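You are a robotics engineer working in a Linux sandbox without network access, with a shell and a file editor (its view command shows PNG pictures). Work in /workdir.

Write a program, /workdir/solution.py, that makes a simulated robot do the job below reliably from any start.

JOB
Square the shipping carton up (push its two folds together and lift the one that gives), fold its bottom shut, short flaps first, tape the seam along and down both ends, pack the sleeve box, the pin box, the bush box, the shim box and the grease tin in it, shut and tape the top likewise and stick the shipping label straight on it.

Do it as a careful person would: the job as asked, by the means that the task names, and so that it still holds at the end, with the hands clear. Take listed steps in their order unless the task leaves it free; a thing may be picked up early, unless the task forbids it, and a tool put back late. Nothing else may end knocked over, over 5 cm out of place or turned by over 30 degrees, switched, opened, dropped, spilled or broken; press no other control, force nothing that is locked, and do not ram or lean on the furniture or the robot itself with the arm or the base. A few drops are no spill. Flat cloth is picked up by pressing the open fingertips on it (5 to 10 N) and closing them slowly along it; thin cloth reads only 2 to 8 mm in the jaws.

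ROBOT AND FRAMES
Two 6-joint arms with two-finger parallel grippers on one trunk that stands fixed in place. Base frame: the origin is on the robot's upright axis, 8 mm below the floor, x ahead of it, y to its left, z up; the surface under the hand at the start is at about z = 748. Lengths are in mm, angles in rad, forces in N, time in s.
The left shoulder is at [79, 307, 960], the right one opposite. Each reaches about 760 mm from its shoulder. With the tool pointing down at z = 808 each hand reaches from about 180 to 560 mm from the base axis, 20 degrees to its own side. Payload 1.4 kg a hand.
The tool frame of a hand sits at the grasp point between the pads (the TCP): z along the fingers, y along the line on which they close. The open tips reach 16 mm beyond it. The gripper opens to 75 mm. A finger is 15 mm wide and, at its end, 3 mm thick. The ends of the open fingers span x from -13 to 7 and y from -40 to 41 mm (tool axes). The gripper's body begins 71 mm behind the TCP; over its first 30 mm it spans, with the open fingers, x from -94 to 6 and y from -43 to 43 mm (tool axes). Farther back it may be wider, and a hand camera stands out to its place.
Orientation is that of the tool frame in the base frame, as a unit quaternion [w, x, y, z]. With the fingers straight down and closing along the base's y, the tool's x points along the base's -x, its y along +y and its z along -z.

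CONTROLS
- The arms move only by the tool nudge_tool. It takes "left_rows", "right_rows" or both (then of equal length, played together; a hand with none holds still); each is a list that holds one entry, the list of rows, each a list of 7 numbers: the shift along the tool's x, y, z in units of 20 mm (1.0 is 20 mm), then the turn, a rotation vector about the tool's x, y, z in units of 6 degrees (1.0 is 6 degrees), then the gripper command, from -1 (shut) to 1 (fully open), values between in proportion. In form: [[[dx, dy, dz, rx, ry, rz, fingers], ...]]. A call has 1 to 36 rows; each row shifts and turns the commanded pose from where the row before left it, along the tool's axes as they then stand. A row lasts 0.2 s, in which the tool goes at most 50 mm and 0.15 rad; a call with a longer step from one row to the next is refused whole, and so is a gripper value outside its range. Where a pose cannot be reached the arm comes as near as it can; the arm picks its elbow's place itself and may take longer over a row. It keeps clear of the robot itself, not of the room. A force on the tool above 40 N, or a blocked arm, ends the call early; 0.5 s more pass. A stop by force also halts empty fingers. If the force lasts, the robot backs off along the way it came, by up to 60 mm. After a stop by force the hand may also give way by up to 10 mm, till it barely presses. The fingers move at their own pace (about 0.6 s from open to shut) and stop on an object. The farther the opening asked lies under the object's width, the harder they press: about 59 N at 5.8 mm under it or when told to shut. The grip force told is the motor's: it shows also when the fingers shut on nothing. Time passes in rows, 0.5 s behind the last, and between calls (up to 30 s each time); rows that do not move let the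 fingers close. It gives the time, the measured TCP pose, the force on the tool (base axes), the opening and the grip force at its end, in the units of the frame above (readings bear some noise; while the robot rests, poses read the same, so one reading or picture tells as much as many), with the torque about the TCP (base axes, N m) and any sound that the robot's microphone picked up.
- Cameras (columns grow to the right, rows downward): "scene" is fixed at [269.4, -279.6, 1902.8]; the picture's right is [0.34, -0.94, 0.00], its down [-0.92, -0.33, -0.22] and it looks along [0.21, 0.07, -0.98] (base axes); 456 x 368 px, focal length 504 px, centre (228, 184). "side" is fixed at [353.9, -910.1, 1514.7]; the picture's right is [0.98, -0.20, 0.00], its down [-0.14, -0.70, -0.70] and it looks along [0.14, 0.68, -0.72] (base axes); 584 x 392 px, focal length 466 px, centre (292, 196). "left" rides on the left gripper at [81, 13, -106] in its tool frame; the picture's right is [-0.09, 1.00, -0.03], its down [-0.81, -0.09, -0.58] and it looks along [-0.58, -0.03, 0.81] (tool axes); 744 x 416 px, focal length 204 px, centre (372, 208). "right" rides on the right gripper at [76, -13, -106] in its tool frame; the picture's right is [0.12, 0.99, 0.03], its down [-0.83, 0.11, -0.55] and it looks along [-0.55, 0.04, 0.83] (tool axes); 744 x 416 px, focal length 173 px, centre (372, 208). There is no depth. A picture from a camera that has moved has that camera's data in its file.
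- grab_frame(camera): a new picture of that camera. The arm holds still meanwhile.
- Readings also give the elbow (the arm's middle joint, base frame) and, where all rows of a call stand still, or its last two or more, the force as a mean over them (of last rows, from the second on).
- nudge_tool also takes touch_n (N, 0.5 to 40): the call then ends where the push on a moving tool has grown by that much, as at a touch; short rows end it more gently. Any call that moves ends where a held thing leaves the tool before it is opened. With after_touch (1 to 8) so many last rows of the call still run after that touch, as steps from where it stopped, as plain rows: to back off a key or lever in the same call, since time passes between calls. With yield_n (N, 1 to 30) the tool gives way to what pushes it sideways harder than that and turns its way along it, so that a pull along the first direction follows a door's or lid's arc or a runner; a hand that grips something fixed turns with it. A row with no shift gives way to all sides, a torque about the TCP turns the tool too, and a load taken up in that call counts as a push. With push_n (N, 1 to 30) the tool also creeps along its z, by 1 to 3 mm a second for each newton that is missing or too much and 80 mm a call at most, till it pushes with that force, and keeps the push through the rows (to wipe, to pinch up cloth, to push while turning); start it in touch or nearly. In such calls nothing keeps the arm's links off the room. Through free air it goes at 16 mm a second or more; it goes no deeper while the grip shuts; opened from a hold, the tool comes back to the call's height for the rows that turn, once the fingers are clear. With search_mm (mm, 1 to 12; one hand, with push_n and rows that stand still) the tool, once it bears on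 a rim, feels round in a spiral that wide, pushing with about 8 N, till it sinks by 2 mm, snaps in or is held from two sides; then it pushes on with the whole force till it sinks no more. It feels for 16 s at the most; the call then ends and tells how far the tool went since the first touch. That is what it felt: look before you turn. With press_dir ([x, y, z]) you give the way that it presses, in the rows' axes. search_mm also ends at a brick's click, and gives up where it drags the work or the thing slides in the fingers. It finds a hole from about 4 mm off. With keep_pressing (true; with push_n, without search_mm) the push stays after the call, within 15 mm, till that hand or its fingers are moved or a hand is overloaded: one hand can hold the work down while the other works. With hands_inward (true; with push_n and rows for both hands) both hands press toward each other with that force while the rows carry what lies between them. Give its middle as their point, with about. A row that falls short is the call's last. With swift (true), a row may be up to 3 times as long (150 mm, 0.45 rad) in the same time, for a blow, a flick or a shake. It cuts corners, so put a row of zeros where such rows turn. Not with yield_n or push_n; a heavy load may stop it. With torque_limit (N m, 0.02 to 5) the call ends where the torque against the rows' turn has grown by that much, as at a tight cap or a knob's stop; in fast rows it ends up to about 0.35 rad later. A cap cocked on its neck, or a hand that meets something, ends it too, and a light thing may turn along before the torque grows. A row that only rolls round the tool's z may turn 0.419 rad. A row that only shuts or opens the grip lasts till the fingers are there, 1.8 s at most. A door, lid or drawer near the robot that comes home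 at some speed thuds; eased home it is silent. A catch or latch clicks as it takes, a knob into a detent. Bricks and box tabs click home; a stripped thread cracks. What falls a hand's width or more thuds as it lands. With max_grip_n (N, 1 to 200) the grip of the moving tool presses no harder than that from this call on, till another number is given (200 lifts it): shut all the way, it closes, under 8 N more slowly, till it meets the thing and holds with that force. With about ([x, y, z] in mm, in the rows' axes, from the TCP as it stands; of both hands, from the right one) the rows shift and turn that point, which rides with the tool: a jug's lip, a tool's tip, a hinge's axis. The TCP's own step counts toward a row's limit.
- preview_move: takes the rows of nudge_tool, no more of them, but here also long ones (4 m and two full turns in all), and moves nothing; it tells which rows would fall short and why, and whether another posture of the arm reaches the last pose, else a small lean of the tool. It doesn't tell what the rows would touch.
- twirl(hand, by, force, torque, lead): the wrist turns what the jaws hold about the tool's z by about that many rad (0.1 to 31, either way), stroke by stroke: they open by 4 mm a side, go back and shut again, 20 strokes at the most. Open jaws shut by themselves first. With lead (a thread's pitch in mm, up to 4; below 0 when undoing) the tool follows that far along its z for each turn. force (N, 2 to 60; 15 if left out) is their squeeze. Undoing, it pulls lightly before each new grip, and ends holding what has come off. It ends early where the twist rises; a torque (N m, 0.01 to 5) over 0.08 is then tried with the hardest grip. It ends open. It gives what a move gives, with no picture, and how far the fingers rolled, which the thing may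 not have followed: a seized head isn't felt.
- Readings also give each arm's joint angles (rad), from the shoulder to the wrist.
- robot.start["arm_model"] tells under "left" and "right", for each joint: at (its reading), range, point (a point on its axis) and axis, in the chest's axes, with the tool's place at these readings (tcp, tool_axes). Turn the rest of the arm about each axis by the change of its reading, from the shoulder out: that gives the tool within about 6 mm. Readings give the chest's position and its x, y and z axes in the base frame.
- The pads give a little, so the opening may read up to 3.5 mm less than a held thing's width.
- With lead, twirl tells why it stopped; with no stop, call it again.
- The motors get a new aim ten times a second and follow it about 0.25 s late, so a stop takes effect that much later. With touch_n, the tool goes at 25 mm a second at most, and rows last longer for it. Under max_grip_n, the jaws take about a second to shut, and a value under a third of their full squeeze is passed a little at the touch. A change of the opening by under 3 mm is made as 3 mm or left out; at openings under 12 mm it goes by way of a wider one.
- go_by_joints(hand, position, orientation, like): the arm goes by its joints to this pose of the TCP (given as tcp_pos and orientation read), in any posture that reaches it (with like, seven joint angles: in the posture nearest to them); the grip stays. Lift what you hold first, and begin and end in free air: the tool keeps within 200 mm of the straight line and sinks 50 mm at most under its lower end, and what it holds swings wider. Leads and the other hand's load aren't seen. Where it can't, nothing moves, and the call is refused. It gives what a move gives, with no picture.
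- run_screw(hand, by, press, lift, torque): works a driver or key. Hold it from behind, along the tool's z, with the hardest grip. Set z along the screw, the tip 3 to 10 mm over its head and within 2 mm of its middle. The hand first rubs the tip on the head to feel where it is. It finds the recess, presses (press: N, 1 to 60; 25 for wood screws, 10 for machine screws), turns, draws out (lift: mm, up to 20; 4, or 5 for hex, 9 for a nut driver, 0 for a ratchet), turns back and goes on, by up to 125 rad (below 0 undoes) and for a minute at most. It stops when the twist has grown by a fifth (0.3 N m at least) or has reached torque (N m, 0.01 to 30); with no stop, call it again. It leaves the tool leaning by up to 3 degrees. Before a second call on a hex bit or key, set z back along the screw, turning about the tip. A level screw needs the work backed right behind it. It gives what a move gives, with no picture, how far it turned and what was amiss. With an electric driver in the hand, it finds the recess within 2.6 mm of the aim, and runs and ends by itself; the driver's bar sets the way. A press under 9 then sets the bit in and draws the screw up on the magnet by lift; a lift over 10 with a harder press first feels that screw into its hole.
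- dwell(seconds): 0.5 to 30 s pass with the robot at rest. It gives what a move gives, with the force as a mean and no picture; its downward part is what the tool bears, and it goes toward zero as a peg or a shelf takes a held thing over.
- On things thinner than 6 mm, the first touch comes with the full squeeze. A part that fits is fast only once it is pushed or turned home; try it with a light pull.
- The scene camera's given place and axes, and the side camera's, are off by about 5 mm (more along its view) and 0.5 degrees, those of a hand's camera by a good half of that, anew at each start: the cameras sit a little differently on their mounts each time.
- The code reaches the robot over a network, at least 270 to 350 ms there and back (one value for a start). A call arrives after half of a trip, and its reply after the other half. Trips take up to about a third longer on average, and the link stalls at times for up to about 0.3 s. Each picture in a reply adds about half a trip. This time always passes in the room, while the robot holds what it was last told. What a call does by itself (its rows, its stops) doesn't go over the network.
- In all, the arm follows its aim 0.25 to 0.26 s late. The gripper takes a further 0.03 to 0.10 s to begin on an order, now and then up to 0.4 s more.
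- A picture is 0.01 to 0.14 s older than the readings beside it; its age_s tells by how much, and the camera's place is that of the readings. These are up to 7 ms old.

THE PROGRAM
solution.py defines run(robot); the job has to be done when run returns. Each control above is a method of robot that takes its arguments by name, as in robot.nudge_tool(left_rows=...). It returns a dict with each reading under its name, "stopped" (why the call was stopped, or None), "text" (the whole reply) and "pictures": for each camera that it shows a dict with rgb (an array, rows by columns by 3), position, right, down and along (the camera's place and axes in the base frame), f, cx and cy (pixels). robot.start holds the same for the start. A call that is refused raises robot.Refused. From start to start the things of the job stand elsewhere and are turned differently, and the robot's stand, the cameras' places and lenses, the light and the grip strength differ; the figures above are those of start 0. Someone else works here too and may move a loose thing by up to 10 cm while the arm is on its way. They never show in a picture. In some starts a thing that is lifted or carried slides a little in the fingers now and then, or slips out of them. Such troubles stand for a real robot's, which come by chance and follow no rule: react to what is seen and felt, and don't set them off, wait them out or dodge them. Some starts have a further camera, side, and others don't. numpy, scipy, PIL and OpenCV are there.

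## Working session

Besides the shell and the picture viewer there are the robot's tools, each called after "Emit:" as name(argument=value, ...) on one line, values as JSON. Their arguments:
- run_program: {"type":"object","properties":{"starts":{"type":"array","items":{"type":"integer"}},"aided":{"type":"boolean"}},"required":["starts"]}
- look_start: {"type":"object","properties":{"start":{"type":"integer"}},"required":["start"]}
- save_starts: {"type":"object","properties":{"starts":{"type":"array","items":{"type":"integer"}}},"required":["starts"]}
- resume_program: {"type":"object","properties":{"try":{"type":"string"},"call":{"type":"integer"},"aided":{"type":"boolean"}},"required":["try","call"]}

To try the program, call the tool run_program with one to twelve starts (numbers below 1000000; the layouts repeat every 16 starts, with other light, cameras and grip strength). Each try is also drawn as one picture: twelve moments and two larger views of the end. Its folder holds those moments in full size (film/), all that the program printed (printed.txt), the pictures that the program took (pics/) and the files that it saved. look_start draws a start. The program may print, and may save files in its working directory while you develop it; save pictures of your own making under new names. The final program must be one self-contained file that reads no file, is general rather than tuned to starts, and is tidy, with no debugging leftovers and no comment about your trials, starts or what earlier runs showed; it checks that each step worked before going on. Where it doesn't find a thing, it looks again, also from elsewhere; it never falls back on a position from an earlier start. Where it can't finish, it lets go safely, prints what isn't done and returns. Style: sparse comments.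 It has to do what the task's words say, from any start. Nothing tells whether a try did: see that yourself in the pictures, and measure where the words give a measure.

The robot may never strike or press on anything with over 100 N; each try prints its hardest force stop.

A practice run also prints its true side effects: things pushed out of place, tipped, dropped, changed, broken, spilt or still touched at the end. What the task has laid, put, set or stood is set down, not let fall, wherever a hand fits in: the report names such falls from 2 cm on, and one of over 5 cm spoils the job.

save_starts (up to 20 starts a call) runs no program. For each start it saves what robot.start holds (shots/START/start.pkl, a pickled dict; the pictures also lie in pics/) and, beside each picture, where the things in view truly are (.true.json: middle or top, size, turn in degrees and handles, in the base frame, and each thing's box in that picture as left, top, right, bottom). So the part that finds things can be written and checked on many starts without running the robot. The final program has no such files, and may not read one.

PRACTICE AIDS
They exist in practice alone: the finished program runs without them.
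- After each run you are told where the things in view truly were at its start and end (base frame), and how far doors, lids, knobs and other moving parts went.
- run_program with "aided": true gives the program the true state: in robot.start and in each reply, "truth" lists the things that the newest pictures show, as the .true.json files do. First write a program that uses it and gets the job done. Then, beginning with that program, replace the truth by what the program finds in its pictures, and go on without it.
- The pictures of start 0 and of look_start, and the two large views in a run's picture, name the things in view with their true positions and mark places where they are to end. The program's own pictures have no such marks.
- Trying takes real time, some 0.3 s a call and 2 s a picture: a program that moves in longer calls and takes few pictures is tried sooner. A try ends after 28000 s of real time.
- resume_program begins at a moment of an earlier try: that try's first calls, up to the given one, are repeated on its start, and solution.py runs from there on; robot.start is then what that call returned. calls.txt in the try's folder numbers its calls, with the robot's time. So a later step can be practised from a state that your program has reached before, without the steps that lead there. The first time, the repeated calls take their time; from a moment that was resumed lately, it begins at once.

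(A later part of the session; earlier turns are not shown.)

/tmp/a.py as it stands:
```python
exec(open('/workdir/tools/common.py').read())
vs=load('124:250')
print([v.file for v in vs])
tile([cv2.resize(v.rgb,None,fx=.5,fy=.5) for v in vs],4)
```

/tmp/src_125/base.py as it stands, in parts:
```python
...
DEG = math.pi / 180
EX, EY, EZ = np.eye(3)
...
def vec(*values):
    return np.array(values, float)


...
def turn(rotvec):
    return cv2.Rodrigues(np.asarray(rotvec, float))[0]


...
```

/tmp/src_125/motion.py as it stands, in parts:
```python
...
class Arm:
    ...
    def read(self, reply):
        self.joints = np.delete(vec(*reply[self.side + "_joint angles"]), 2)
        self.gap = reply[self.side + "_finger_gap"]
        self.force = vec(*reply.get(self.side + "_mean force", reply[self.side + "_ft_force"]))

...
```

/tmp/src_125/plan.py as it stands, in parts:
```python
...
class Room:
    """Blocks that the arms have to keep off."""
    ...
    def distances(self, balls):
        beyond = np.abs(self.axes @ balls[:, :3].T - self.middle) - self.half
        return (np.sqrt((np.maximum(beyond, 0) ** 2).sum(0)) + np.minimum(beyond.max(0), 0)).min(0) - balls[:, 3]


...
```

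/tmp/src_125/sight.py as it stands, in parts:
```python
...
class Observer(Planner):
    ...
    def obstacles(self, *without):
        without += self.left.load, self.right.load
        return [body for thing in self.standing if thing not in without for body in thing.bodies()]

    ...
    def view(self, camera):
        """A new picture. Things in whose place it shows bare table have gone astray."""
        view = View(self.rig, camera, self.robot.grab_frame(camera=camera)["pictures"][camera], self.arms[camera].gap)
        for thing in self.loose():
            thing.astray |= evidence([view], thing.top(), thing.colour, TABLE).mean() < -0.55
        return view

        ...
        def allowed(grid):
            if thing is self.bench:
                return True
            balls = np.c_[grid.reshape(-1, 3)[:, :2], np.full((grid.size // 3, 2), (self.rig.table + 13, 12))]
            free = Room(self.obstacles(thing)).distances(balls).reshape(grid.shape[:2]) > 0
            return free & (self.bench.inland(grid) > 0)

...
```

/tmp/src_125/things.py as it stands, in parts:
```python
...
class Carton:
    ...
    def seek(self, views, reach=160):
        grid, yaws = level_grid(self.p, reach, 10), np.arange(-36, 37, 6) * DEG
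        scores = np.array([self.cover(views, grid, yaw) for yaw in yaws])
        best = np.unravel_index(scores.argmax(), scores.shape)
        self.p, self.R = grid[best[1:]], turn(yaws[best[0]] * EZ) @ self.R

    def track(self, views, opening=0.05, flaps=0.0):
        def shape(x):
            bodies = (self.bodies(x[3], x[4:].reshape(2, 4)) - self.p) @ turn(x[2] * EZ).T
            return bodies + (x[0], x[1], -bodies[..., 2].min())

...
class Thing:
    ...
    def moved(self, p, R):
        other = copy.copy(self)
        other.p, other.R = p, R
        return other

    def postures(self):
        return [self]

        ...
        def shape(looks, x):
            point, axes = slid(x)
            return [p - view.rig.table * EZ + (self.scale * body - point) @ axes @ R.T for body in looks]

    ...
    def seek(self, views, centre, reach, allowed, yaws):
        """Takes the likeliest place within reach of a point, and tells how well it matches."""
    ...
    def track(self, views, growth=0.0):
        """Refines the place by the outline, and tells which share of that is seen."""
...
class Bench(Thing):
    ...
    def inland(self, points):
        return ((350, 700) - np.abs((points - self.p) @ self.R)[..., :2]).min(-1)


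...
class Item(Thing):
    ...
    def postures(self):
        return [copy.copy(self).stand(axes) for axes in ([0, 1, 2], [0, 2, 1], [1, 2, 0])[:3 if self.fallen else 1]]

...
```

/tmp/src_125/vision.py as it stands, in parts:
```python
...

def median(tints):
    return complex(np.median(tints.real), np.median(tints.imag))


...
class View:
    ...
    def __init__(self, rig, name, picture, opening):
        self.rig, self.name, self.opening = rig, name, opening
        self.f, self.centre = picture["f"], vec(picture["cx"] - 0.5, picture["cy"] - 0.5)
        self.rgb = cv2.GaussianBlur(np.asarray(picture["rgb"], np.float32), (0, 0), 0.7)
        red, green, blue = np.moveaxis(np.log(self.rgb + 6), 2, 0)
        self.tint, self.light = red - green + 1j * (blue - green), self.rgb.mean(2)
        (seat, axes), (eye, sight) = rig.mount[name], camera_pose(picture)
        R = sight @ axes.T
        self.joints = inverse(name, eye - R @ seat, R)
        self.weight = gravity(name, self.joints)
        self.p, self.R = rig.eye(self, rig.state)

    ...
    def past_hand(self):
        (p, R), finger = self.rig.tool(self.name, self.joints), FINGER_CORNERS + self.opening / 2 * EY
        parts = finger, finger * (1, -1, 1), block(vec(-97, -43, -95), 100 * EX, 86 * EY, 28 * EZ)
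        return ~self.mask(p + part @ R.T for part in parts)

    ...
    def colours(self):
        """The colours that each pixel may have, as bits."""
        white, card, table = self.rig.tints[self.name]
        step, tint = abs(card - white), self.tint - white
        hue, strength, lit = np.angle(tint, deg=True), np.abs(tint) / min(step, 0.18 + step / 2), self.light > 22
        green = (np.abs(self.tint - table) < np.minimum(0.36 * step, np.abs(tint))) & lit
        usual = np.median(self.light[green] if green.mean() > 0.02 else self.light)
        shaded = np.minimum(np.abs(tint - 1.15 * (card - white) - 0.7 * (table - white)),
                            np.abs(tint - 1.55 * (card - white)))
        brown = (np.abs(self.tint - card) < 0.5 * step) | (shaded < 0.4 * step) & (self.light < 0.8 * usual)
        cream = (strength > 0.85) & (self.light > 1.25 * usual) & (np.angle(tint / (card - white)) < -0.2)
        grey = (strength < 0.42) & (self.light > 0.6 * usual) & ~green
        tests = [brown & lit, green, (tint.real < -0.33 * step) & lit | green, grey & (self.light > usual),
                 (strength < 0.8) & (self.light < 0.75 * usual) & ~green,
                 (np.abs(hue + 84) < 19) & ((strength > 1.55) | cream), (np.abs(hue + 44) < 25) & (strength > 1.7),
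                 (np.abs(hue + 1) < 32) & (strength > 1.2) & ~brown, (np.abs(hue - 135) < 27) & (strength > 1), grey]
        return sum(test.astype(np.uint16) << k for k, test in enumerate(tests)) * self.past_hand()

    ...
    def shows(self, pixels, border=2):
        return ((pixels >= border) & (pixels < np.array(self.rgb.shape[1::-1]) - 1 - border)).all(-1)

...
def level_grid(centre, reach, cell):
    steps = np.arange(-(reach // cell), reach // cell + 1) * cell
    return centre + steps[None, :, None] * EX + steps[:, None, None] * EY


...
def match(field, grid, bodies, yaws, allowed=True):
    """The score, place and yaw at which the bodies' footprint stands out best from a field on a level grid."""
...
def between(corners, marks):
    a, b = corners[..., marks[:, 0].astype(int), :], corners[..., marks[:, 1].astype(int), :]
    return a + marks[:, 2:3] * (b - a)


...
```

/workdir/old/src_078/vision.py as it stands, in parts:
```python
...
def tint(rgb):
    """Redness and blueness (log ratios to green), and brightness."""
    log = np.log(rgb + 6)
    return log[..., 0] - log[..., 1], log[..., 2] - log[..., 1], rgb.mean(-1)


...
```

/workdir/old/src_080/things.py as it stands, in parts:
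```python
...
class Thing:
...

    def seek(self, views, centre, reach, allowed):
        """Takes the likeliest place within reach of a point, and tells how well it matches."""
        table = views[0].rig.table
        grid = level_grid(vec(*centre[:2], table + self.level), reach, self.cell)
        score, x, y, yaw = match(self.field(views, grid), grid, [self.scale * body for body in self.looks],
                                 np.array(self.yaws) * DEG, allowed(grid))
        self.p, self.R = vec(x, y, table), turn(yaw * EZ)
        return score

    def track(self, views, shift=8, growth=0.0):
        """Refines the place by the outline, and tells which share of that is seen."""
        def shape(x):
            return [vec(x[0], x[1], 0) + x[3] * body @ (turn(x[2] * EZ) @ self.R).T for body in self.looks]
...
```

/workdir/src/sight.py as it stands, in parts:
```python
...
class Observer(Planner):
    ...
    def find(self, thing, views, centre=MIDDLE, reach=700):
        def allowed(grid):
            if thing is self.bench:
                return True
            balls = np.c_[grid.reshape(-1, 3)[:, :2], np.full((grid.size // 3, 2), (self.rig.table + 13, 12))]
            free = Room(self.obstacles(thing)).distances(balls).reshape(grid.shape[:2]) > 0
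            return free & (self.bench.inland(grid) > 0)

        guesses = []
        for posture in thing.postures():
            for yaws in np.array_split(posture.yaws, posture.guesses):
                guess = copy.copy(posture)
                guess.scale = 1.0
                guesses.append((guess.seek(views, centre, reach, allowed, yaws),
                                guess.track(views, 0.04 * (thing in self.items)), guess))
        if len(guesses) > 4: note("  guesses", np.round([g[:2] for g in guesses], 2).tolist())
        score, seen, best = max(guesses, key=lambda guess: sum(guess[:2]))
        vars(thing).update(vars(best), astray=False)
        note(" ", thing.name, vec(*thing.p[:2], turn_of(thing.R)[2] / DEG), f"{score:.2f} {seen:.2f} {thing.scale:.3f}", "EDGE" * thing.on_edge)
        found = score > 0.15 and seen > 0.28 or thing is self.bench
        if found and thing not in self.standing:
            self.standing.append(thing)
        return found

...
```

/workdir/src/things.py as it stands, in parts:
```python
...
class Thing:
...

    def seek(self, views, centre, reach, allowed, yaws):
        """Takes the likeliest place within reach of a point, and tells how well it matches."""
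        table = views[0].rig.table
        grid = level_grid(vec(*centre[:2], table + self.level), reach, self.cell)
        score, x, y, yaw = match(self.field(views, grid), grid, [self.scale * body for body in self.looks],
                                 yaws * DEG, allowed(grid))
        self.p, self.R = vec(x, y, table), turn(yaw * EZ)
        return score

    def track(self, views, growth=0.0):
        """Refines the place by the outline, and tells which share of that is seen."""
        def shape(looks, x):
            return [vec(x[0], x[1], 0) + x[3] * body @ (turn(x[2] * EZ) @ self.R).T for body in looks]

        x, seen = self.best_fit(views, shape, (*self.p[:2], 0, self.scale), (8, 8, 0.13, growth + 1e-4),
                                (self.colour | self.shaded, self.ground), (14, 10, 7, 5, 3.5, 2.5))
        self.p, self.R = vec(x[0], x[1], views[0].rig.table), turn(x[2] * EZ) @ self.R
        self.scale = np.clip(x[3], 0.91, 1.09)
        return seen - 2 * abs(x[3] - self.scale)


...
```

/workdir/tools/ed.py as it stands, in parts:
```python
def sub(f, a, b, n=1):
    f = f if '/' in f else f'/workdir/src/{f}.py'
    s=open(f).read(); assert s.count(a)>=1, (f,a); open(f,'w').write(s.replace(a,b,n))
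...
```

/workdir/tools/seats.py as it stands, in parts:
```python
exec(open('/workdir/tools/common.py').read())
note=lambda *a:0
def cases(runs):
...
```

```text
truly, at the end (base frame, mm): shipping carton middle [522.0, -197.0, 789.0], turned -50.0 degrees; sleeve box middle [431.0, -205.0, 762.0], turned -50.0 degrees; shipping carton inside top [463.0, -246.0, 747.0], turned -50.0 degrees; pin box middle [500.0, -287.0, 762.0], turned -50.0 degrees; grease tin middle [460.0, -245.0, 791.0], turned -27.0 degrees; shipping label middle [492.0, -229.0, 840.0], turned -140.0 degrees; shipping carton back top flap middle [435.0, -273.0, 838.0], turned to 90.1 degrees (shut 90.0, open 0.0); shipping carton back wall middle [405.0, -297.0, 789.0], turned to 90.8 degrees (shut 90.0, open 0.0); shipping carton right top flap middle [511.0, -304.0, 834.0], turned to 89.9 degrees (shut 90.0, open 0.0); shipping carton left top flap middle [416.0, -190.0, 834.0], turned to 89.9 degrees (shut 90.0, open 0.0); shipping carton front top flap middle [493.0, -221.0, 837.0], turned to 90.3 degrees (shut 90.0, open 0.0); shipping carton back bottom flap middle [435.0, -273.0, 741.0], turned to 90.0 degrees (shut 90.0, open 0.0); shipping carton left wall middle [391.0, -161.0, 789.0], turned to 89.2 degrees (shut 90.0, open 0.0); red tape gun middle [426.0, -687.0, 769.0], turned 32.0 degrees; shipping carton left bottom flap middle [416.0, -190.0, 745.0], turned to 89.7 degrees (shut 90.0, open 0.0); shipping carton front bottom flap middle [493.0, -221.0, 741.0], turned to 90.0 degrees (shut 90.0, open 0.0)
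truly, parts that move: shipping carton front bottom flap turns from 90 (shut) to 0 (open) degrees: 0 at the start, 0 to 90.4 on the way, 90 at the end; shipping carton left bottom flap turns from 90 (shut) to 0 (open) degrees: 0 at the start, 0 to 149.5 on the way, 89.7 at the end; shipping carton back bottom flap turns from 90 (shut) to 0 (open) degrees: 0 at the start, -1.4 to 90.4 on the way, 90 at the end; shipping carton right bottom flap turns from 90 (shut) to 0 (open) degrees: -0 at the start, -1 to 150.6 on the way, 89.7 at the end; shipping carton left wall turns from 90 (shut) to 0 (open) degrees: 2 at the start, 2 to 135 on the way, 89.2 at the end; shipping carton back wall turns from 90 (shut) to 0 (open) degrees: 178 at the start, 45 to 178 on the way, 90.8 at the end; shipping carton left top flap turns from 90 (shut) to 0 (open) degrees: 0 at the start, -0.5 to 105.8 on the way, 89.9 at the end; shipping carton front top flap turns from 90 (shut) to 0 (open) degrees: 0 at the start, -0.1 to 90.3 on the way, 90.3 at the end

start 269: the program did not end by itself; ended at 106 s after 51 calls; force stops 0; side effects: none; picture: runs/126_start269/film.png
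truly, at the start (base frame, mm): shipping carton middle [320.0, -278.0, 733.0], turned -86.0 degrees; sleeve box middle [295.0, 148.0, 745.0], turned 82.0 degrees; shipping carton inside top [278.0, -281.0, 810.0], turned -86.0 degrees; pin box middle [274.0, -9.0, 745.0], turned -126.0 degrees; bush box middle [305.0, -85.0, 747.0], turned -161.0 degrees; shim box middle [399.0, 52.0, 744.0], turned 124.0 degrees; grease tin middle [394.0, 139.0, 745.0], turned -50.0 degrees; shipping label middle [522.0, -1.0, 807.0], turned -99.0 degrees; shipping carton left wall middle [318.0, -243.0, 740.0], turned to 2.0 degrees (shut 90.0, open 0.0); shipping carton left bottom flap middle [236.0, -249.0, 740.0], turned to 0.0 degrees (shut 90.0, open 0.0); shipping carton left top flap middle [400.0, -237.0, 740.0], turned to 0.0 degrees (shut 90.0, open 0.0); shipping carton front bottom flap middle [234.0, -284.0, 733.0], turned to 0.0 degrees (shut 90.0, open 0.0); shipping carton front top flap middle [407.0, -272.0, 733.0], turned to 0.0 degrees (shut 90.0, open 0.0); shipping carton back wall middle [331.0, -428.0, 742.0], turned to 178.0 degrees (shut 90.0, open 0.0); shipping carton back bottom flap middle [244.0, -434.0, 742.0], turned to 0.0 degrees (shut 90.0, open 0.0); shipping carton back top flap middle [417.0, -422.0, 742.0], turned to 0.0 degrees (shut 90.0, open 0.0)
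truly, at the end (base frame, mm): sleeve box middle [295.0, 148.0, 745.0], turned 82.0 degrees; shipping carton inside top [278.0, -281.0, 810.0], turned -86.0 degrees; pin box middle [274.0, -9.0, 745.0], turned -126.0 degrees; bush box middle [305.0, -85.0, 747.0], turned -161.0 degrees; shim box middle [399.0, 52.0, 744.0], turned 124.0 degrees; grease tin middle [394.0, 139.0, 745.0], turned -50.0 degrees; shipping label middle [522.0, -1.0, 807.0], turned -99.0 degrees; shipping carton back bottom flap middle [244.0, -434.0, 742.0], turned to 0.0 degrees (shut 90.0, open 0.0); shipping carton back wall middle [331.0, -428.0, 742.0], turned to 178.0 degrees (shut 90.0, open 0.0); shipping carton back top flap middle [417.0, -422.0, 742.0], turned to 0.0 degrees (shut 90.0, open 0.0); shipping carton front bottom flap middle [234.0, -284.0, 733.0], turned to 0.0 degrees (shut 90.0, open 0.0); shipping carton left bottom flap middle [236.0, -249.0, 740.0], turned to 0.0 degrees (shut 90.0, open 0.0); shipping carton left wall middle [318.0, -243.0, 740.0], turned to 2.0 degrees (shut 90.0, open 0.0); shipping carton front top flap middle [407.0, -272.0, 733.0], turned to 0.0 degrees (shut 90.0, open 0.0); shipping carton left top flap middle [400.0, -237.0, 740.0], turned to 0.0 degrees (shut 90.0, open 0.0); red tape gun middle [470.0, -685.0, 760.0], turned -12.0 degrees
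truly, parts that move: shipping carton left wall turns from 90 (shut) to 0 (open) degrees: 2 at the start, 2 to 2 on the way, 2 at the end; shipping carton left bottom flap turns from 90 (shut) to 0 (open) degrees: 0 at the start, 0 to 0 on the way, 0 at the end; shipping carton left top flap turns from 90 (shut) to 0 (open) degrees: 0 at the start, 0 to 0 on the way, 0 at the end; shipping carton front bottom flap turns from 90 (shut) to 0 (open) degrees: 0 at the start, 0 to 0 on the way, 0 at the end; shipping carton front top flap turns from 90 (shut) to 0 (open) degrees: 0 at the start, 0 to 0 on the way, 0 at the end; shipping carton back wall turns from 90 (shut) to 0 (open) degrees: 178 at the start, 178 to 178 on the way, 178 at the end; shipping carton back bottom flap turns from 90 (shut) to 0 (open) degrees: 0 at the start, 0 to 0 on the way, 0 at the end; shipping carton back top flap turns from 90 (shut) to 0 (open) degrees: 0 at the start, 0 to 0 on the way, 0 at the end

start 270: the program ran to its end; ended at 1684 s after 772 calls; force stops 0; side effects: none; picture: runs/126_start270/film.png
truly, at the start (base frame, mm): sleeve box middle [386.0, 37.0, 746.0], turned 12.0 degrees; shipping carton inside top [521.0, -104.0, 809.0], turned -139.0 degrees; pin box middle [517.0, 218.0, 746.0], turned 42.0 degrees; bush box middle [377.0, -60.0, 748.0], turned -61.0 degrees; shim box middle [374.0, 175.0, 745.0], turned 177.0 degrees; grease tin middle [551.0, 60.0, 745.0], turned -4.0 degrees; shipping label middle [691.0, 65.0, 806.0], turned -81.0 degrees; shipping carton back bottom flap middle [379.0, -169.0, 742.0], turned to 0.0 degrees (shut 90.0, open 0.0); shipping carton right bottom flap middle [355.0, -195.0, 735.0],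 turned to -0.0 degrees (shut 90.0, open 0.0); shipping carton right wall middle [409.0, -257.0, 735.0], turned to 2.0 degrees (shut 90.0, open 0.0); shipping carton back wall middle [436.0, -234.0, 742.0], turned to 178.0 degrees (shut 90.0, open 0.0); shipping carton front bottom flap middle [492.0, -70.0, 733.0], turned to 0.0 degrees (shut 90.0, open 0.0); shipping carton right top flap middle [463.0, -319.0, 735.0], turned to -0.0 degrees (shut 90.0, open 0.0); shipping carton back top flap middle [492.0, -299.0, 742.0], turned to 0.0 degrees (shut 90.0, open 0.0); shipping carton left bottom flap middle [521.0, -50.0, 739.0], turned to 0.0 degrees (shut 90.0, open 0.0); shipping carton left wall middle [575.0, -113.0, 739.0], turned to 2.0 degrees (shut 90.0, open 0.0)
truly, at the end (base frame, mm): shipping carton middle [503.0, -167.0, 781.0], turned -51.0 degrees; sleeve box middle [406.0, -174.0, 753.0], turned 130.0 degrees; shipping carton inside top [443.0, -215.0, 739.0], turned -51.0 degrees; pin box middle [476.0, -260.0, 753.0], turned 130.0 degrees; bush box middle [400.0, -170.0, 785.0], turned 129.0 degrees; shim box middle [481.0, -268.0, 782.0], turned 129.0 degrees; grease tin middle [442.0, -220.0, 782.0], turned 126.0 degrees; shipping label middle [467.0, -195.0, 831.0], turned -141.0 degrees; shipping carton back top flap middle [412.0, -238.0, 829.0], turned to 90.2 degrees (shut 90.0, open 0.0); shipping carton back wall middle [382.0, -262.0, 781.0], turned to 89.7 degrees (shut 90.0, open 0.0); shipping carton right top flap middle [489.0, -272.0, 825.0], turned to 90.0 degrees (shut 90.0, open 0.0); shipping carton left top flap middle [396.0, -157.0, 825.0], turned to 90.0 degrees (shut 90.0, open 0.0); shipping carton right wall middle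 [513.0, -302.0, 781.0], turned to 90.3 degrees (shut 90.0, open 0.0); shipping carton back bottom flap middle [412.0, -238.0, 733.0], turned to 90.0 degrees (shut 90.0, open 0.0); shipping carton front top flap middle [473.0, -191.0, 829.0], turned to 90.3 degrees (shut 90.0, open 0.0); red tape gun middle [503.0, -561.0, 760.0], turned 49.0 degrees
truly, parts that move: shipping carton back bottom flap turns from 90 (shut) to 0 (open) degrees: 0 at the start, -1.2 to 90.3 on the way, 90 at the end; shipping carton right bottom flap turns from 90 (shut) to 0 (open) degrees: -0 at the start, -0 to 149.8 on the way, 89.7 at the end; shipping carton right wall turns from 90 (shut) to 0 (open) degrees: 2 at the start, 2 to 135 on the way, 90.3 at the end; shipping carton back wall turns from 90 (shut) to 0 (open) degrees: 178 at the start, 45 to 178 on the way, 89.7 at the end; shipping carton front bottom flap turns from 90 (shut) to 0 (open) degrees: 0 at the start, 0 to 90.3 on the way, 90 at the end; shipping carton right top flap turns from 90 (shut) to 0 (open) degrees: -0 at the start, -1.5 to 102 on the way, 90 at the end; shipping carton back top flap turns from 90 (shut) to 0 (open) degrees: 0 at the start, -0.2 to 90.3 on the way, 90.2 at the end; shipping carton left bottom flap turns from 90 (shut) to 0 (open) degrees: 0 at the start, 0 to 149.9 on the way, 89.7 at the end

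start 271: the program did not end by itself; ended at 106 s after 51 calls; force stops 0; side effects: none; picture: runs/126_start271/film.png
truly, at the start (base frame, mm): shipping carton middle [508.0, -172.0, 739.0], turned -105.0 degrees; sleeve box middle [316.0, -39.0, 753.0], turned -126.0 degrees; shipping carton inside top [467.0, -161.0, 816.0], turned -105.0 degrees; pin box middle [378.0, 89.0, 753.0], turned 8.0 degrees; bush box middle [392.0, 238.0, 755.0], turned -2.0 degrees; shim box middle [538.0, 181.0, 751.0], turned -29.0 degrees; grease tin middle [413.0, 13.0, 753.0], turned 114.0 degrees; shipping label middle [561.0, 33.0, 813.0], turned -92.0 degrees; shipping carton front bottom flap middle [425.0, -150.0, 739.0], turned to 0.0 degrees (shut 90.0, open 0.0); shipping carton left bottom flap middle [437.0, -117.0, 746.0], turned to 0.0 degrees (shut 90.0, open 0.0); shipping carton back bottom flap middle [386.0, -295.0, 748.0], turned to 0.0 degrees (shut 90.0, open 0.0); shipping carton left wall middle [517.0, -138.0, 746.0], turned to 2.0 degrees (shut 90.0, open 0.0); shipping carton right bottom flap middle [381.0, -330.0, 742.0], turned to -0.0 degrees (shut 90.0, open 0.0); shipping carton back wall middle [470.0, -317.0, 748.0], turned to 178.0 degrees (shut 90.0, open 0.0); shipping carton right wall middle [461.0, -351.0, 742.0], turned to 2.0 degrees (shut 90.0, open 0.0); shipping carton left top flap middle [597.0, -159.0, 746.0], turned to 0.0 degrees (shut 90.0, open 0.0)
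truly, at the end (base frame, mm): shipping carton middle [508.0, -172.0, 739.0], turned -105.0 degrees; sleeve box middle [316.0, -39.0, 753.0], turned -126.0 degrees; shipping carton inside top [467.0, -161.0, 816.0], turned -105.0 degrees; pin box middle [378.0, 89.0, 753.0], turned 8.0 degrees; bush box middle [392.0, 238.0, 755.0], turned -2.0 degrees; shim box middle [538.0, 181.0, 751.0], turned -29.0 degrees; grease tin middle [413.0, 13.0, 753.0], turned 114.0 degrees; shipping label middle [561.0, 33.0, 813.0], turned -92.0 degrees; shipping carton right bottom flap middle [381.0, -330.0, 742.0], turned to -0.0 degrees (shut 90.0, open 0.0); shipping carton back bottom flap middle [386.0, -295.0, 748.0], turned to 0.0 degrees (shut 90.0, open 0.0); shipping carton right wall middle [461.0, -351.0, 742.0], turned to 2.0 degrees (shut 90.0, open 0.0); shipping carton back wall middle [470.0, -317.0, 748.0], turned to 178.0 degrees (shut 90.0, open 0.0); shipping carton right top flap middle [541.0, -372.0, 742.0], turned to -0.0 degrees (shut 90.0, open 0.0); shipping carton back top flap middle [553.0, -339.0, 748.0], turned to 0.0 degrees (shut 90.0, open 0.0); shipping carton front bottom flap middle [425.0, -150.0, 739.0], turned to 0.0 degrees (shut 90.0, open 0.0); red tape gun middle [563.0, -587.0, 766.0], turned 40.0 degrees
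truly, parts that move: shipping carton front bottom flap turns from 90 (shut) to 0 (open) degrees: 0 at the start, 0 to 0 on the way, 0 at the end; shipping carton left bottom flap turns from 90 (shut) to 0 (open) degrees: 0 at the start, 0 to 0 on the way, 0 at the end; shipping carton back bottom flap turns from 90 (shut) to 0 (open) degrees: 0 at the start, 0 to 0 on the way, 0 at the end; shipping carton left wall turns from 90 (shut) to 0 (open) degrees: 2 at the start, 2 to 2 on the way, 2 at the end; shipping carton right bottom flap turns from 90 (shut) to 0 (open) degrees: -0 at the start, -0 to -0 on the way, -0 at the end; shipping carton back wall turns from 90 (shut) to 0 (open) degrees: 178 at the start, 178 to 178 on the way, 178 at the end; shipping carton right wall turns from 90 (shut) to 0 (open) degrees: 2 at the start, 2 to 2 on the way, 2 at the end; shipping carton left top flap turns from 90 (shut) to 0 (open) degrees: 0 at the start, 0 to 0 on the way, 0 at the end
```

```bash
cd /workdir; tools/rep 126 2>&1 | cut -c1-260; for s in 269 271; do ls -la --time-style=full-iso runs/126_start$s | cut -c24-; cat runs/126_start$s/log.txt | cut -c1-200; echo; tail -5 runs/126_start$s/printed.txt| cut -c1-200; tail -2 runs/126_start$s/calls.txt; done; free -m; df -h /workdir /tmp | cat; dmesg 2>/dev/null | tail -5; cat /sys/fs/cgroup/memory.events /sys/fs/cgroup/memory.max /sys/fs/cgroup/memory.peak 2>/dev/null
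```

```text
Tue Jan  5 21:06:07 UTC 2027
== 260 label 0.75 [ 5.2 3. -99.9] -0.3;
== 261 label has moved;label 0.84 [ 3.5 3. -100. ] -0.1;
== 262 label 0.66 [ 1.2 4.6 -99.9] 0.6;
== 263 label 0.81 [ 3.1 1.7 -99.9] -0.0;
== 264 tape gun has moved;grease tin has moved;label 0.8 [ -3.1 -2.8 -99.9] 0.3;
== 265 label 0.84 [ -3.2 1.5 -99.9] -1.2;
== 266 label 0.7 [ -0.3 -2.8 -99.9] -0.2;
== 267 grease tin has moved;tape gun has slid in the fingers;tape gun has slipped;label 0.71 [ 2.7 1.2 -99.9] -0.4;
== 268 grease tin has slipped;grease tin has moved;tape gun has moved;tape has not run out whole;SHORT 866 row 13 (row 13: the arm would meet the robot's body; short by 11.0 mm and 0.035 rad);label 0.85 [ 0.5 -3. -100.4] -0.4;
== 269
== 270 label 0.83 [ -1.2 0.1 -99.9] -0.2;
== 271
126:263 shim 540 [11 -2  0 -1  0] | 
126:261 front=6@390(turn_over-8)
126:265 back=-8@186(square-10)
126:266 front=6@385(turn_over-8)
126:267 back=-7@201(square-10)

ent    4096 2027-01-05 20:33:00.039830919 +0000 .
ent   12288 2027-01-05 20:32:22.595829550 +0000 ..
ent    1054 1970-01-01 00:00:00.000000000 +0000 calls.txt
ent    4096 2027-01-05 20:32:25.679829663 +0000 d
ent    4096 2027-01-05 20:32:59.651830905 +0000 film
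ent 1320762 1970-01-01 00:00:00.000000000 +0000 film.png
ent     551 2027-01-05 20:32:51.663830613 +0000 log.txt
ent    4096 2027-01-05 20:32:25.670157052 +0000 pics
ent       0 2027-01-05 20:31:16.141252306 +0000 printed.txt
ent  124772 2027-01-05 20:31:15.829079104 +0000 solution.py
ent    3666 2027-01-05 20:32:29.365590541 +0000 text.txt
ent   83409 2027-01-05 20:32:29.367829798 +0000 trace.pkl
  table [ 558.4 -319.5    3.1] 0.45 0.69 1.000 
  leaflet [ 620.6 -355.5  -95.6] 0.57 0.93 1.000 
flat [ 302.7 -281.4  -86.2] 0.94 734.4
stayed 0.94 [-1.9 -0.7  0.1]
  table [ 552.4 -320.2    3.2] 0.45 0.67 1.000 
  leaflet [ 615.4 -352.2  -95.7] 0.62 0.94 1.000 
  label [503.   -3.4 -99.1] 0.52 0.85 1.000 
  guesses [[0.43, 0.08], [0.5, 0.01], [0.51, 0.59], [0.49, 0.6], [0.44, 0.04], [0.49, 0.27]]
  tape gun [ 454.2 -689.9  -12.9] 0.51 0.59 1.000 
  shim box [382.6  50.2 124.3] 0.67 0.87 0.953 
  grease tin [376.9 137.5   3.8] 0.58 0.95 1.013 

50 98.5 s grab_frame
51 105.5 s nudge_tool

ent    4096 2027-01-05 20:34:05.119833297 +0000 .
ent   12288 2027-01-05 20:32:22.595829550 +0000 ..
ent    1057 1970-01-01 00:00:00.000000000 +0000 calls.txt
ent    4096 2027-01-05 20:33:28.771831969 +0000 d
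ent    4096 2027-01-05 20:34:04.515833275 +0000 film
ent 1335914 1970-01-01 00:00:00.000000000 +0000 film.png
ent     450 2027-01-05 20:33:52.703832844 +0000 log.txt
ent    4096 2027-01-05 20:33:28.745181772 +0000 pics
ent       0 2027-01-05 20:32:19.978962121 +0000 printed.txt
ent  124772 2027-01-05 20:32:19.683350868 +0000 solution.py
ent    3683 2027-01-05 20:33:31.868713026 +0000 text.txt
ent   82913 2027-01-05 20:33:31.868713026 +0000 trace.pkl
  table [ 639.3 -225.8    5.5] 0.45 0.67 1.000 
  leaflet [ 711.1 -157.6  -85.4] 0.56 0.86 1.000 
flat [ 511.4 -170.1 -104.4] 0.92 740.8
stayed 0.93 [0.8 0.6 0.3]
  table [ 637.6 -227.4    5.5] 0.38 0.57 1.000 
  leaflet [ 712.3 -157.4  -85.9] 0.59 0.91 1.000 
  label [561.9  35.2 -92.1] 0.51 0.87 1.000 
  guesses [[0.44, 0.11], [0.44, 0.0], [0.43, 0.0], [0.46, 0.56], [0.46, 0.47], [0.44, 0.09]]
  tape gun [ 569.2 -584.6   38.3] 0.46 0.56 1.000 

50 99.4 s grab_frame
51 105.5 s nudge_tool
               total        used        free      shared  buff/cache   available
Mem:            3984         408        2588          13        1243        3576
Swap:              0           0           0
Filesystem      Size  Used Avail Use% Mounted on
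/dev/vda        252G   18G   64G  22% /
/dev/vda        252G   18G   64G  22% /
```

```bash
cd /workdir && grep -n "\.seek(\|\.tint\b\|\.light\b" src/*.py; sed -n '/def tape/,/def stick_label/p' src/job.py
```

```text
src/sight.py:134:                guesses.append((guess.seek(views, centre, reach, allowed, yaws),
src/sight.py:160:                guess.seek(views)
src/vision.py:69:        tint, light = np.array([v.tint for v in views]), np.array([v.light for v in views])
src/vision.py:91:        self.tint, self.light = red - green + 1j * (blue - green), self.rgb.mean(2)
src/vision.py:99:        filled = np.zeros(self.light.shape, np.uint8)
src/vision.py:112:        return self.tint[index][self.past_hand()[index] * self.light[index] > 30]
src/vision.py:118:        step, tint = abs(card - white), self.tint - white
src/vision.py:119:        hue, strength, lit = np.angle(tint, deg=True), np.abs(tint) / min(step, 0.18 + step / 2), self.light > 22
src/vision.py:120:        green = (np.abs(self.tint - table) < np.minimum(0.36 * step, np.abs(tint))) & lit
src/vision.py:121:        usual = np.median(self.light[green] if green.mean() > 0.02 else self.light)
src/vision.py:124:        brown = (np.abs(self.tint - card) < 0.5 * step) | (shaded < 0.4 * step) & (self.light < 0.8 * usual)
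src/vision.py:125:        cream = (strength > 0.85) & (self.light > 1.25 * usual) & (np.angle(tint / (card - white)) < -0.2)
src/vision.py:126:        grey = (strength < 0.42) & (self.light > 0.6 * usual) & ~green
src/vision.py:127:        tests = [brown & lit, green, (tint.real < -0.33 * step) & lit | green, grey & (self.light > usual),
src/vision.py:128:                 (strength < 0.8) & (self.light < 0.75 * usual) & ~green,
src/vision.py:134:        index = np.clip(np.rint(pixels), 0, np.array(self.light.shape[::-1]) - 1).astype(int)
    def tape(self):
        """Rolls the gun up the right end, along the seam and down the left end; the left hand holds the carton."""
        carton, left, right = self.carton, self.left, self.right
        pull, far, top = -carton.seam, carton.ahead, carton.p + 50 * EZ
        flaps = carton.flaps.copy()
        flaps[carton.upper] = 90 * DEG
        blocks = carton.bodies(flaps=flaps)
        around = [*blocks, *self.obstacles(carton)]
        right.edge = roller_edge(right.hold)
        error, low = np.zeros(3), -41 if carton.upper else -51

        def roller(along, up, lean, push=NO_PUSH):
            return *roller_at(top + error + along * pull + up * EZ, pull, lean, right.hold), push

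        def straddle(up, along, heading, tilt, opening=50):
            return tip_at(top + along * pull + up * EZ, hand(turn(heading * DEG * EZ) @ -pull, tilt), opening,
                          TIP + 5 * EX)

        def steady(up, along, across, heading, tilt, roll):
            R = hand(turn(heading * DEG * EZ) @ -pull, tilt, 0, roll)
            return tip_at(top + along * pull + across * far + up * EZ, R, 0, TIP + 5 * EX)

        def plan(*style):
            for spot in ((128, low - 6, 55, -5 * pull), (128, 0, 55, -5 * pull), (88, 14, 52, -6 * EZ), (134, -20, 55),
                         (190, low, 25)):
                yield blocks, {"right": roller(*spot), "left": (*steady(3, *style[3:]), -22 * EZ)}
            for spot in ((-150, low, -3), (-45, 14, 10, -6 * EZ), (-128, 0, -3, 5 * pull)):
                yield blocks, {"right": roller(*spot), "left": (*straddle(3, *style[:3]), -16 * EZ)}
            yield blocks, {"left": straddle(62, *style[:3], 70)}
            yield blocks, {"right": roller(20, 14, 28), "left": shifted(steady(25, *style[3:]), 25 * far)}

        def tell(tag):
            r = right.tip - top
            note(" ", tag, vec(r @ pull, r[2], r @ far), ang(), [l for l in self.last["text"].split("\n") if "heard" in l])

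        def roll(along, up, lean, push):
            self.go(right, roller(along, up, lean, push), speed=30, spin=0.2, rest=1)
            tell((along, up))
            miss = top + along * pull + up * EZ - right.tip
            if abs(miss @ unit(push)) > 16 or np.linalg.norm(miss[:2]) > 30:
                raise Missed("the roller does not follow the seam")
            error[:] += 0.6 * (miss - (miss @ unit(push)) * unit(push))

        style = self.arrange(plan, (15, -20, 35, -40, 30, -70, 35, -40), (65, 20, 62, 50, 50, 0, 68, 40),
                             "tape the seam")
        self.travel(left, *straddle(62, *style[:3], 70))
        self.settle(left)
        self.go(left, straddle(36, *style[:3], 70), (*straddle(0, *style[:3]), -16 * EZ), speed=25, rest=1)
        self.raise_gun(right)
        self.travel(right, *roller(-150, low, -3)[:3], around)
        self.check_hold(right)
        self.heard, right.edge = [], roller_edge(right.hold)
        for attempt in attempts(lambda: self.heard, "the tape does not stick", 3):
            self.go(right, at(push=NO_PUSH), at(right.aim[0] - 8 * attempt * pull), roller(-134, low, -3), speed=30)
            self.settle(right)
            self.go(right, roller(-126, low, -3), at(push=(5 + attempt) * pull), speed=20, rest=2)
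            tell("on")
            roll(-126, -10 + 3 * attempt, -3, (5 + attempt) * pull)
        self.go(right, roller(-126, 0, -3, 4 * pull), roller(-122, 20, 0, 2 * pull), roller(-80, 20, 5),
                speed=25, rest=1)
        self.settle(right, within=3)
        tell("over")
        self.go(right, roller(-80, 12, 5), at(push=-6 * EZ), speed=20, rest=1)
        tell("top")
        error += (right.tip - top - error - 10 * EZ) * EZ
        roll(-80, 12, 5, -6 * EZ)
        roll(-45, 12, 10, -6 * EZ)
        self.go(left, at(push=NO_PUSH), shifted(straddle(30, *style[:3]), 20 * pull))
        self.travel(left, *shifted(steady(25, *style[3:]), 25 * far), around)
        for along, lean in ((0, 22), (50, 38), (88, 52)):
            roll(along, 12, lean, -6 * EZ)
        under_edge = min(-18, right.tip[2] - top[2] - 29)
        self.go(left, steady(15, *style[3:]), steady(0, *style[3:]), at(push=-22 * EZ), speed=40)
        for along, force in ((105, 5), (112, 4), (119, 3), (126, 2)):
            self.go(right, roller(along, 12, 55, -force * EZ), speed=20, spin=0.2, rest=1)
            tell(along)
            if right.tip[2] < top[2]:
                break
        error *= 0
        self.go(right, roller(134, under_edge, 55), speed=25, rest=1)
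        self.settle(right, within=3)
        self.go(left, (*steady(0, *style[3:]), -22 * EZ), speed=40)
        tell("off")
        self.go(right, roller(126, under_edge, 55), speed=25)
        for up in (under_edge, -34, low - 6):
            roll(126, up, 55, -5 * pull)
        self.go(right, roller(135, low - 6, 45), roller(170, low, 20), roller(240, low, 10), speed=60, spin=0.3, rest=1)
        tell("cut")
        self.go(left, at(push=NO_PUSH), steady(40, *style[3:]))
        right.edge, left.idle = FINGER_EDGE, True
        if 11 * "rip" + "snap" not in "".join(self.heard) or self.heard[-1] != "snap":
            raise Missed("the tape has not run out whole")
        carton.flaps = flaps

    @persistent
    def take_gun(self, gun):
        self.fetch(gun, lambda heading: WORK, (180, 180), self.reserved)
        self.right.idle = True

    @persistent
    def stick(self, label):
        """Lays the label along the front flap, free end first, and presses it on."""
        left, right, carton = self.left, self.right, self.carton
        blocks = carton.bodies()
        goal, u = carton.p + 50 * EZ - 34 * carton.R[:, 2], carton.seam

        def grasp(along, tilt, lean, roll):
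            return hand(along, tilt, lean, math.copysign(90, roll))

        def pinch(back, up, opening, *style):
            return tip_at(label.p - (42 + back) * label.R[:, 1] + (75 + up) * EZ, grasp(label.R[:, 1], *style), opening)

        def lay(angle, opening, back, _, *style):
            point = goal + (57 - back - 101 * math.cos(angle * DEG)) * u + 101 * math.sin(angle * DEG) * EZ
            return tip_at(point, grasp(u, 62, *style), opening)

        def dab(along, up, heading, tilt, roll):
            return tip_at(goal + along * u + up * EZ, hand(level(heading), tilt, 0, roll))

        def plan(*style):
            yield 1 - abs(style[1]) / 60
            for back, up in ((35, 0), (0, 0), (20, 100)):
                yield blocks, {"left": pinch(back, up, 30, *style[:3])}
            yield blocks, {"left": shifted(lay(50, 0, 0, *style[:3]), 45 * EZ)}
            for along in (45, 0):
                yield blocks, {"right": dab(along, 2, *style[3:]), "left": lay(4, 0, 0, *style[:3])}

        def press(along):
            self.go(right, at(push=NO_PUSH), at(right.aim[0] + 12 * EZ), dab(along, 12, *style[3:]),
                    dab(along, 0, *style[3:]), at(push=-8 * EZ), speed=40, rest=3)

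        style = self.arrange(plan, (60, -36, -1, 0, 0, -90), (90, 36, 1.1, 120, 35, 90), "stick the label on")
        self.travel(left, *pinch(30, 70, 30, *style[:3]))
        self.confirm(left, label)
        self.go(left, pinch(35, 0, 30, *style[:3]), rest=1)
        self.settle(left)
        self.go(left, pinch(0, 0, 30, *style[:3]), speed=40, rest=1)
        self.settle(left)
        self.grip(left, 0)
        self.go(left, *[pinch(back, up, 0, *style[:3]) for back, up in ((0, 15), (5, 35), (15, 70), (20, 110))],
                speed=40, rest=1)
        bare = evidence([self.view("left")], label.top(), DARK, PALE | TABLE).mean()
        note("  bare", round(bare, 2), left.gap)
        if bare < 0:
            raise Missed("the label has not come off the feeder")
        left.carried = placed(np.c_[np.linspace((0, 20, -12), (0, 85, -45), 3), np.full(3, 38)], TIP,
                              left.aim[1].T @ label.R)
        self.travel(left, *shifted(lay(50, 0, 0, *style[:3]), 45 * EZ))
        left.unload()
        self.settle(left)
        snap("left", tag="label")
        self.go(left, *[lay(a, 0, 0, *style[:3]) for a in (50, 40, 30, 20, 10, 4)], speed=35, rest=1)
        self.settle(left)
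        self.travel(right, *dab(45, 25, *style[3:]))
        self.settle(right)
        for along in (45, 22, 0):
            press(along)
        self.go(left, lay(7, 10, 0, *style[:3]), rest=3)
        self.go(left, lay(7, 10, 40, *style[:3]), speed=30, rest=1)
        self.withdraw(left)
        for along in (-22, -45):
            press(along)
        self.go(right, at(push=NO_PUSH), dab(-45, 60, *style[3:]))
        right.idle = True
        stuck = label.moved(goal, frame(EZ, carton.ahead))
        stuck.looks = [label.looks[0] + 25 * EZ]
        seen = stuck.track(self.look_at(goal, 260))
        note("label", round(seen, 2), (stuck.p - goal) @ stuck.R, round(stuck.R[:, 0] @ u / DEG, 1))
        if seen < 0.3 or abs(stuck.R[:, 0] @ u) > 8 * DEG:
            raise Failure("the label does not lie straight on the carton")

    def stick_label(self):
```

```bash
cd /workdir && cat > /tmp/e.py <<'E'
exec(open('/workdir/tools/ed.py').read())
sub('vision','''        red, green, blue = np.moveaxis(np.log(self.rgb + 6), 2, 0)
        self.tint, self.light = red - green + 1j * (blue - green), self.rgb.mean(2)
''','')
sub('vision','''def median(tints):''','''def tint_and_light(rgb):
    red, green, blue = np.moveaxis(np.log(rgb + 6), -1, 0)
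    return red - green + 1j * (blue - green), rgb.mean(-1)


def median(tints):''')
sub('vision','''np.array([v.tint for v in views]), np.array([v.light for v in views])''','''tint_and_light(np.array([view.rgb for view in views]))''')
sub('vision','np.zeros(self.light.shape, np.uint8)','np.zeros(self.rgb.shape[:2], np.uint8)')
sub('vision','np.array(self.light.shape[::-1])','np.array(self.rgb.shape[1::-1])')
sub('vision','''        return self.tint[index][self.past_hand()[index] * self.light[index] > 30]''','''        tint, light = tint_and_light(self.rgb[index])
        return tint[self.past_hand()[index] * light > 30]''')
s=open('src/vision.py').read()
s=s.replace('''        white, card, table = self.rig.tints[self.name]
''','''        (white, card, table), (raw, light) = self.rig.tints[self.name], tint_and_light(self.rgb)
''')
import re
s=re.sub(r'self\.tint\b','raw',s).replace('self.light','light')
open('src/vision.py','w').write(s)
between('things','''    def seek(self, views, centre, reach, allowed, yaws):''','''    def track(self, views, growth''','''    def seek(self, views, centre, reach, allowed):
        """The likeliest places within reach of a point, each with how well it matches."""
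        table = views[0].rig.table
        grid = level_grid(vec(*centre[:2], table + self.level), reach, self.cell)
        field, free = self.field(views, grid), [allowed(row) for row in grid]
        for yaws in np.array_split(self.yaws, self.guesses):
            score, x, y, yaw = match(field, grid, self.looks, yaws * DEG, free)
            guess = self.moved(vec(x, y, table), turn(yaw * EZ))
            guess.scale = 1.0
            yield score, guess

''')
between('sight','''        def allowed(grid):''','''        if len(guesses) > 4''','''        def allowed(points):
            if thing is self.bench:
                return [True]
            balls = np.c_[points[:, :2], np.full((len(points), 2), (self.rig.table + 13, 12))]
            return (others.distances(balls) > 0) & (self.bench.inland(points) > 0)

        others = Room(self.obstacles(thing))
        guesses = [(score, guess.track(views, 0.04 * (thing in self.items)), guess)
                   for posture in thing.postures() for score, guess in posture.seek(views, centre, reach, allowed)]
''')
E
python3 /tmp/e.py; sed -i 's/^note=lambda \*a:0/note=lambda *a:a[0]==" " and print(*a)/' /tmp/a.py; OMP_NUM_THREADS=1 python3 /tmp/a.py; sed -n 5,14p runs/126_start270/log.txt | cut -c1-100; grep -n -B28 -A3 "not run out whole" runs/126_start268/log.txt | cut -c1-170
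```

```text
import ['86404', '85860', '42068'] 0.3
{'rgb': (dtype('float32'), 3714048), 'colours': (dtype('uint16'), 619008)}
views ['215160', '215160', '168412'] 0.8
  table [ 669.6 -202.7    0.2] 0.51 0.69 1.000 
bench ['218480', '218480', '168668'] 1.1
  leaflet [ 756.  -283.5  -82. ] 0.64 0.96 1.000 
leaflet ['218544', '218544', '168668'] 1.4
  label [692.5  67.6 -79.9] 0.51 0.85 1.000 
label ['234416', '218912', '168908'] 2.0
  tape gun [ 524.7 -564.9   58.3] 0.44 0.53 1.000 
tape gun ['234416', '220876', '170872'] 3.7
  shim box [377.9 177.1 177.3] 0.61 0.77 1.057 
shim box ['250424', '217312', '166988'] 5.6
  grease tin [555.3  63.3  -2.4] 0.66 0.91 0.983 
grease tin ['254008', '217312', '166988'] 6.6
  sleeve box [390.6  39.   12.4] 0.56 0.86 1.065 
sleeve box ['254008', '217312', '166988'] 8.5
  pin box [520.8 220.4  42.4] 0.58 0.82 1.049 
pin box ['254008', '217312', '166988'] 10.3
  bush box [382.4 -58.7 119.3] 0.67 0.84 1.071 
bush box ['254008', '217312', '166988'] 12.2
  table [ 669.6 -202.8    0.2] 0.51 0.69 1.000 
  leaflet [ 756.  -283.5  -82. ] 0.64 0.96 1.000 
  label [692.5  67.6 -79.9] 0.50 0.85 1.000 
  guesses [[0.35, 0.04], [0.36, 0.0], [0.35, 0.0], [0.44, 0.54], [0.44, 0.53], [0.36, 0.07]]
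  tape gun [ 524.5 -564.6   58.4] 0.44 0.54 1.000 
  shim box [377.9 177.1 177.3] 0.61 0.78 1.056 
  grease tin [555.3  63.4  -2.2] 0.66 0.91 0.983 
  sleeve box [390.7  39.   12.4] 0.56 0.87 1.065 
  pin box [520.8 220.4  42.5] 0.55 0.81 1.051 
  bush box [382.4 -58.7 119.3] 0.67 0.83 1.071 
119-  down [-1.8  2.  -4.3]
120-  took -0.2 [ 2.1  0.1 -4.4] [ 6.9 10.3 26.2] tilt 0
121-  seat [0.5 3.4 1.6] 0.48
122-  put [-0.6 -2.4 -3.3]
123-take the tape gun [180.] 0.94 
124-  hover 0.74 [-2.9 -1.8  0. ]
125-  down [-1.6  3.1 -6. ]
126-  took -0.2 [ 1.7 -0.4 -1. ] [14.3 -0.5 22.7] tilt 0
127-tape the seam [ 42.4  19.   62.   50.   50.  -42.9  68.  -40. ] 0.91 
128-  raised 30425 0.0 [ 3.3 -0.6  7.9] [13.2 -2.  24.8] tilt 1
129-  seat [-9.7 -0.8  5.2] 0.55
130-  on [-120.4  -53.4   -0.4]  in [463, -248, 906, -49] tilt 90 []
131-  (-126, -10) [-118.2   -9.8   -0.8]  in [463, -248, 906, -49] tilt 90 ['heard: rip']
132-  over [-77.4  20.2   1.2]  in [463, -248, 906, -49] tilt 90 []
133-  top [-81.4  17.2   2.3]  in [463, -248, 906, -49] tilt 90 []
134-  (-80, 12) [-76.2  16.5  -2.9]  in [463, -248, 906, -49] tilt 90 ['heard: rip']
135-  (-45, 12) [-52.4  17.3  -0.1]  in [463, -248, 906, -49] tilt 90 ['heard: rip']
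136-  (0, 12) [-1.  15.4 -2.1]  in [463, -248, 906, -49] tilt 90 []
137-  (50, 12) [49.6 13.8 -3.7]  in [463, -248, 906, -49] tilt 90 ['heard: snap, rip, rip']
138-  (88, 12) [87.  12.3 -3.6]  in [463, -248, 906, -49] tilt 90 ['heard: rip, rip']
139-  105 [105.5  12.6   0.2]  in [463, -248, 906, -49] tilt 90 []
140-  112 [120.    8.9   3.7]  in [463, -248, 906, -49] tilt 90 []
141-  119 [130.7  -1.6   3. ]  in [463, -248, 906, -49] tilt 90 []
142-  off [137.2 -21.5  -0.4]  in [463, -248, 906, -49] tilt 90 []
143-  (126, -18) [124.2 -18.6  -3.5]  in [463, -248, 906, -49] tilt 90 []
144-  (126, -34) [124.5 -32.5   0.6]  in [463, -248, 906, -49] tilt 90 []
145-  (126, -57) [124.8 -54.8   0.6]  in [463, -248, 906, -49] tilt 90 []
146-  cut [242.8 -52.8   1.2]  in [463, -248, 906, -49] tilt 90 ['heard: snap']
147:MISSED the tape has not run out whole
148-move the tape gun [31.1  0.   0.  -2.   0.   0. ] 0.9 
149-  seat [-9.3 -1.8  4.5] 0.55
150-  put [ 1.4 -2.1  2.1]
```

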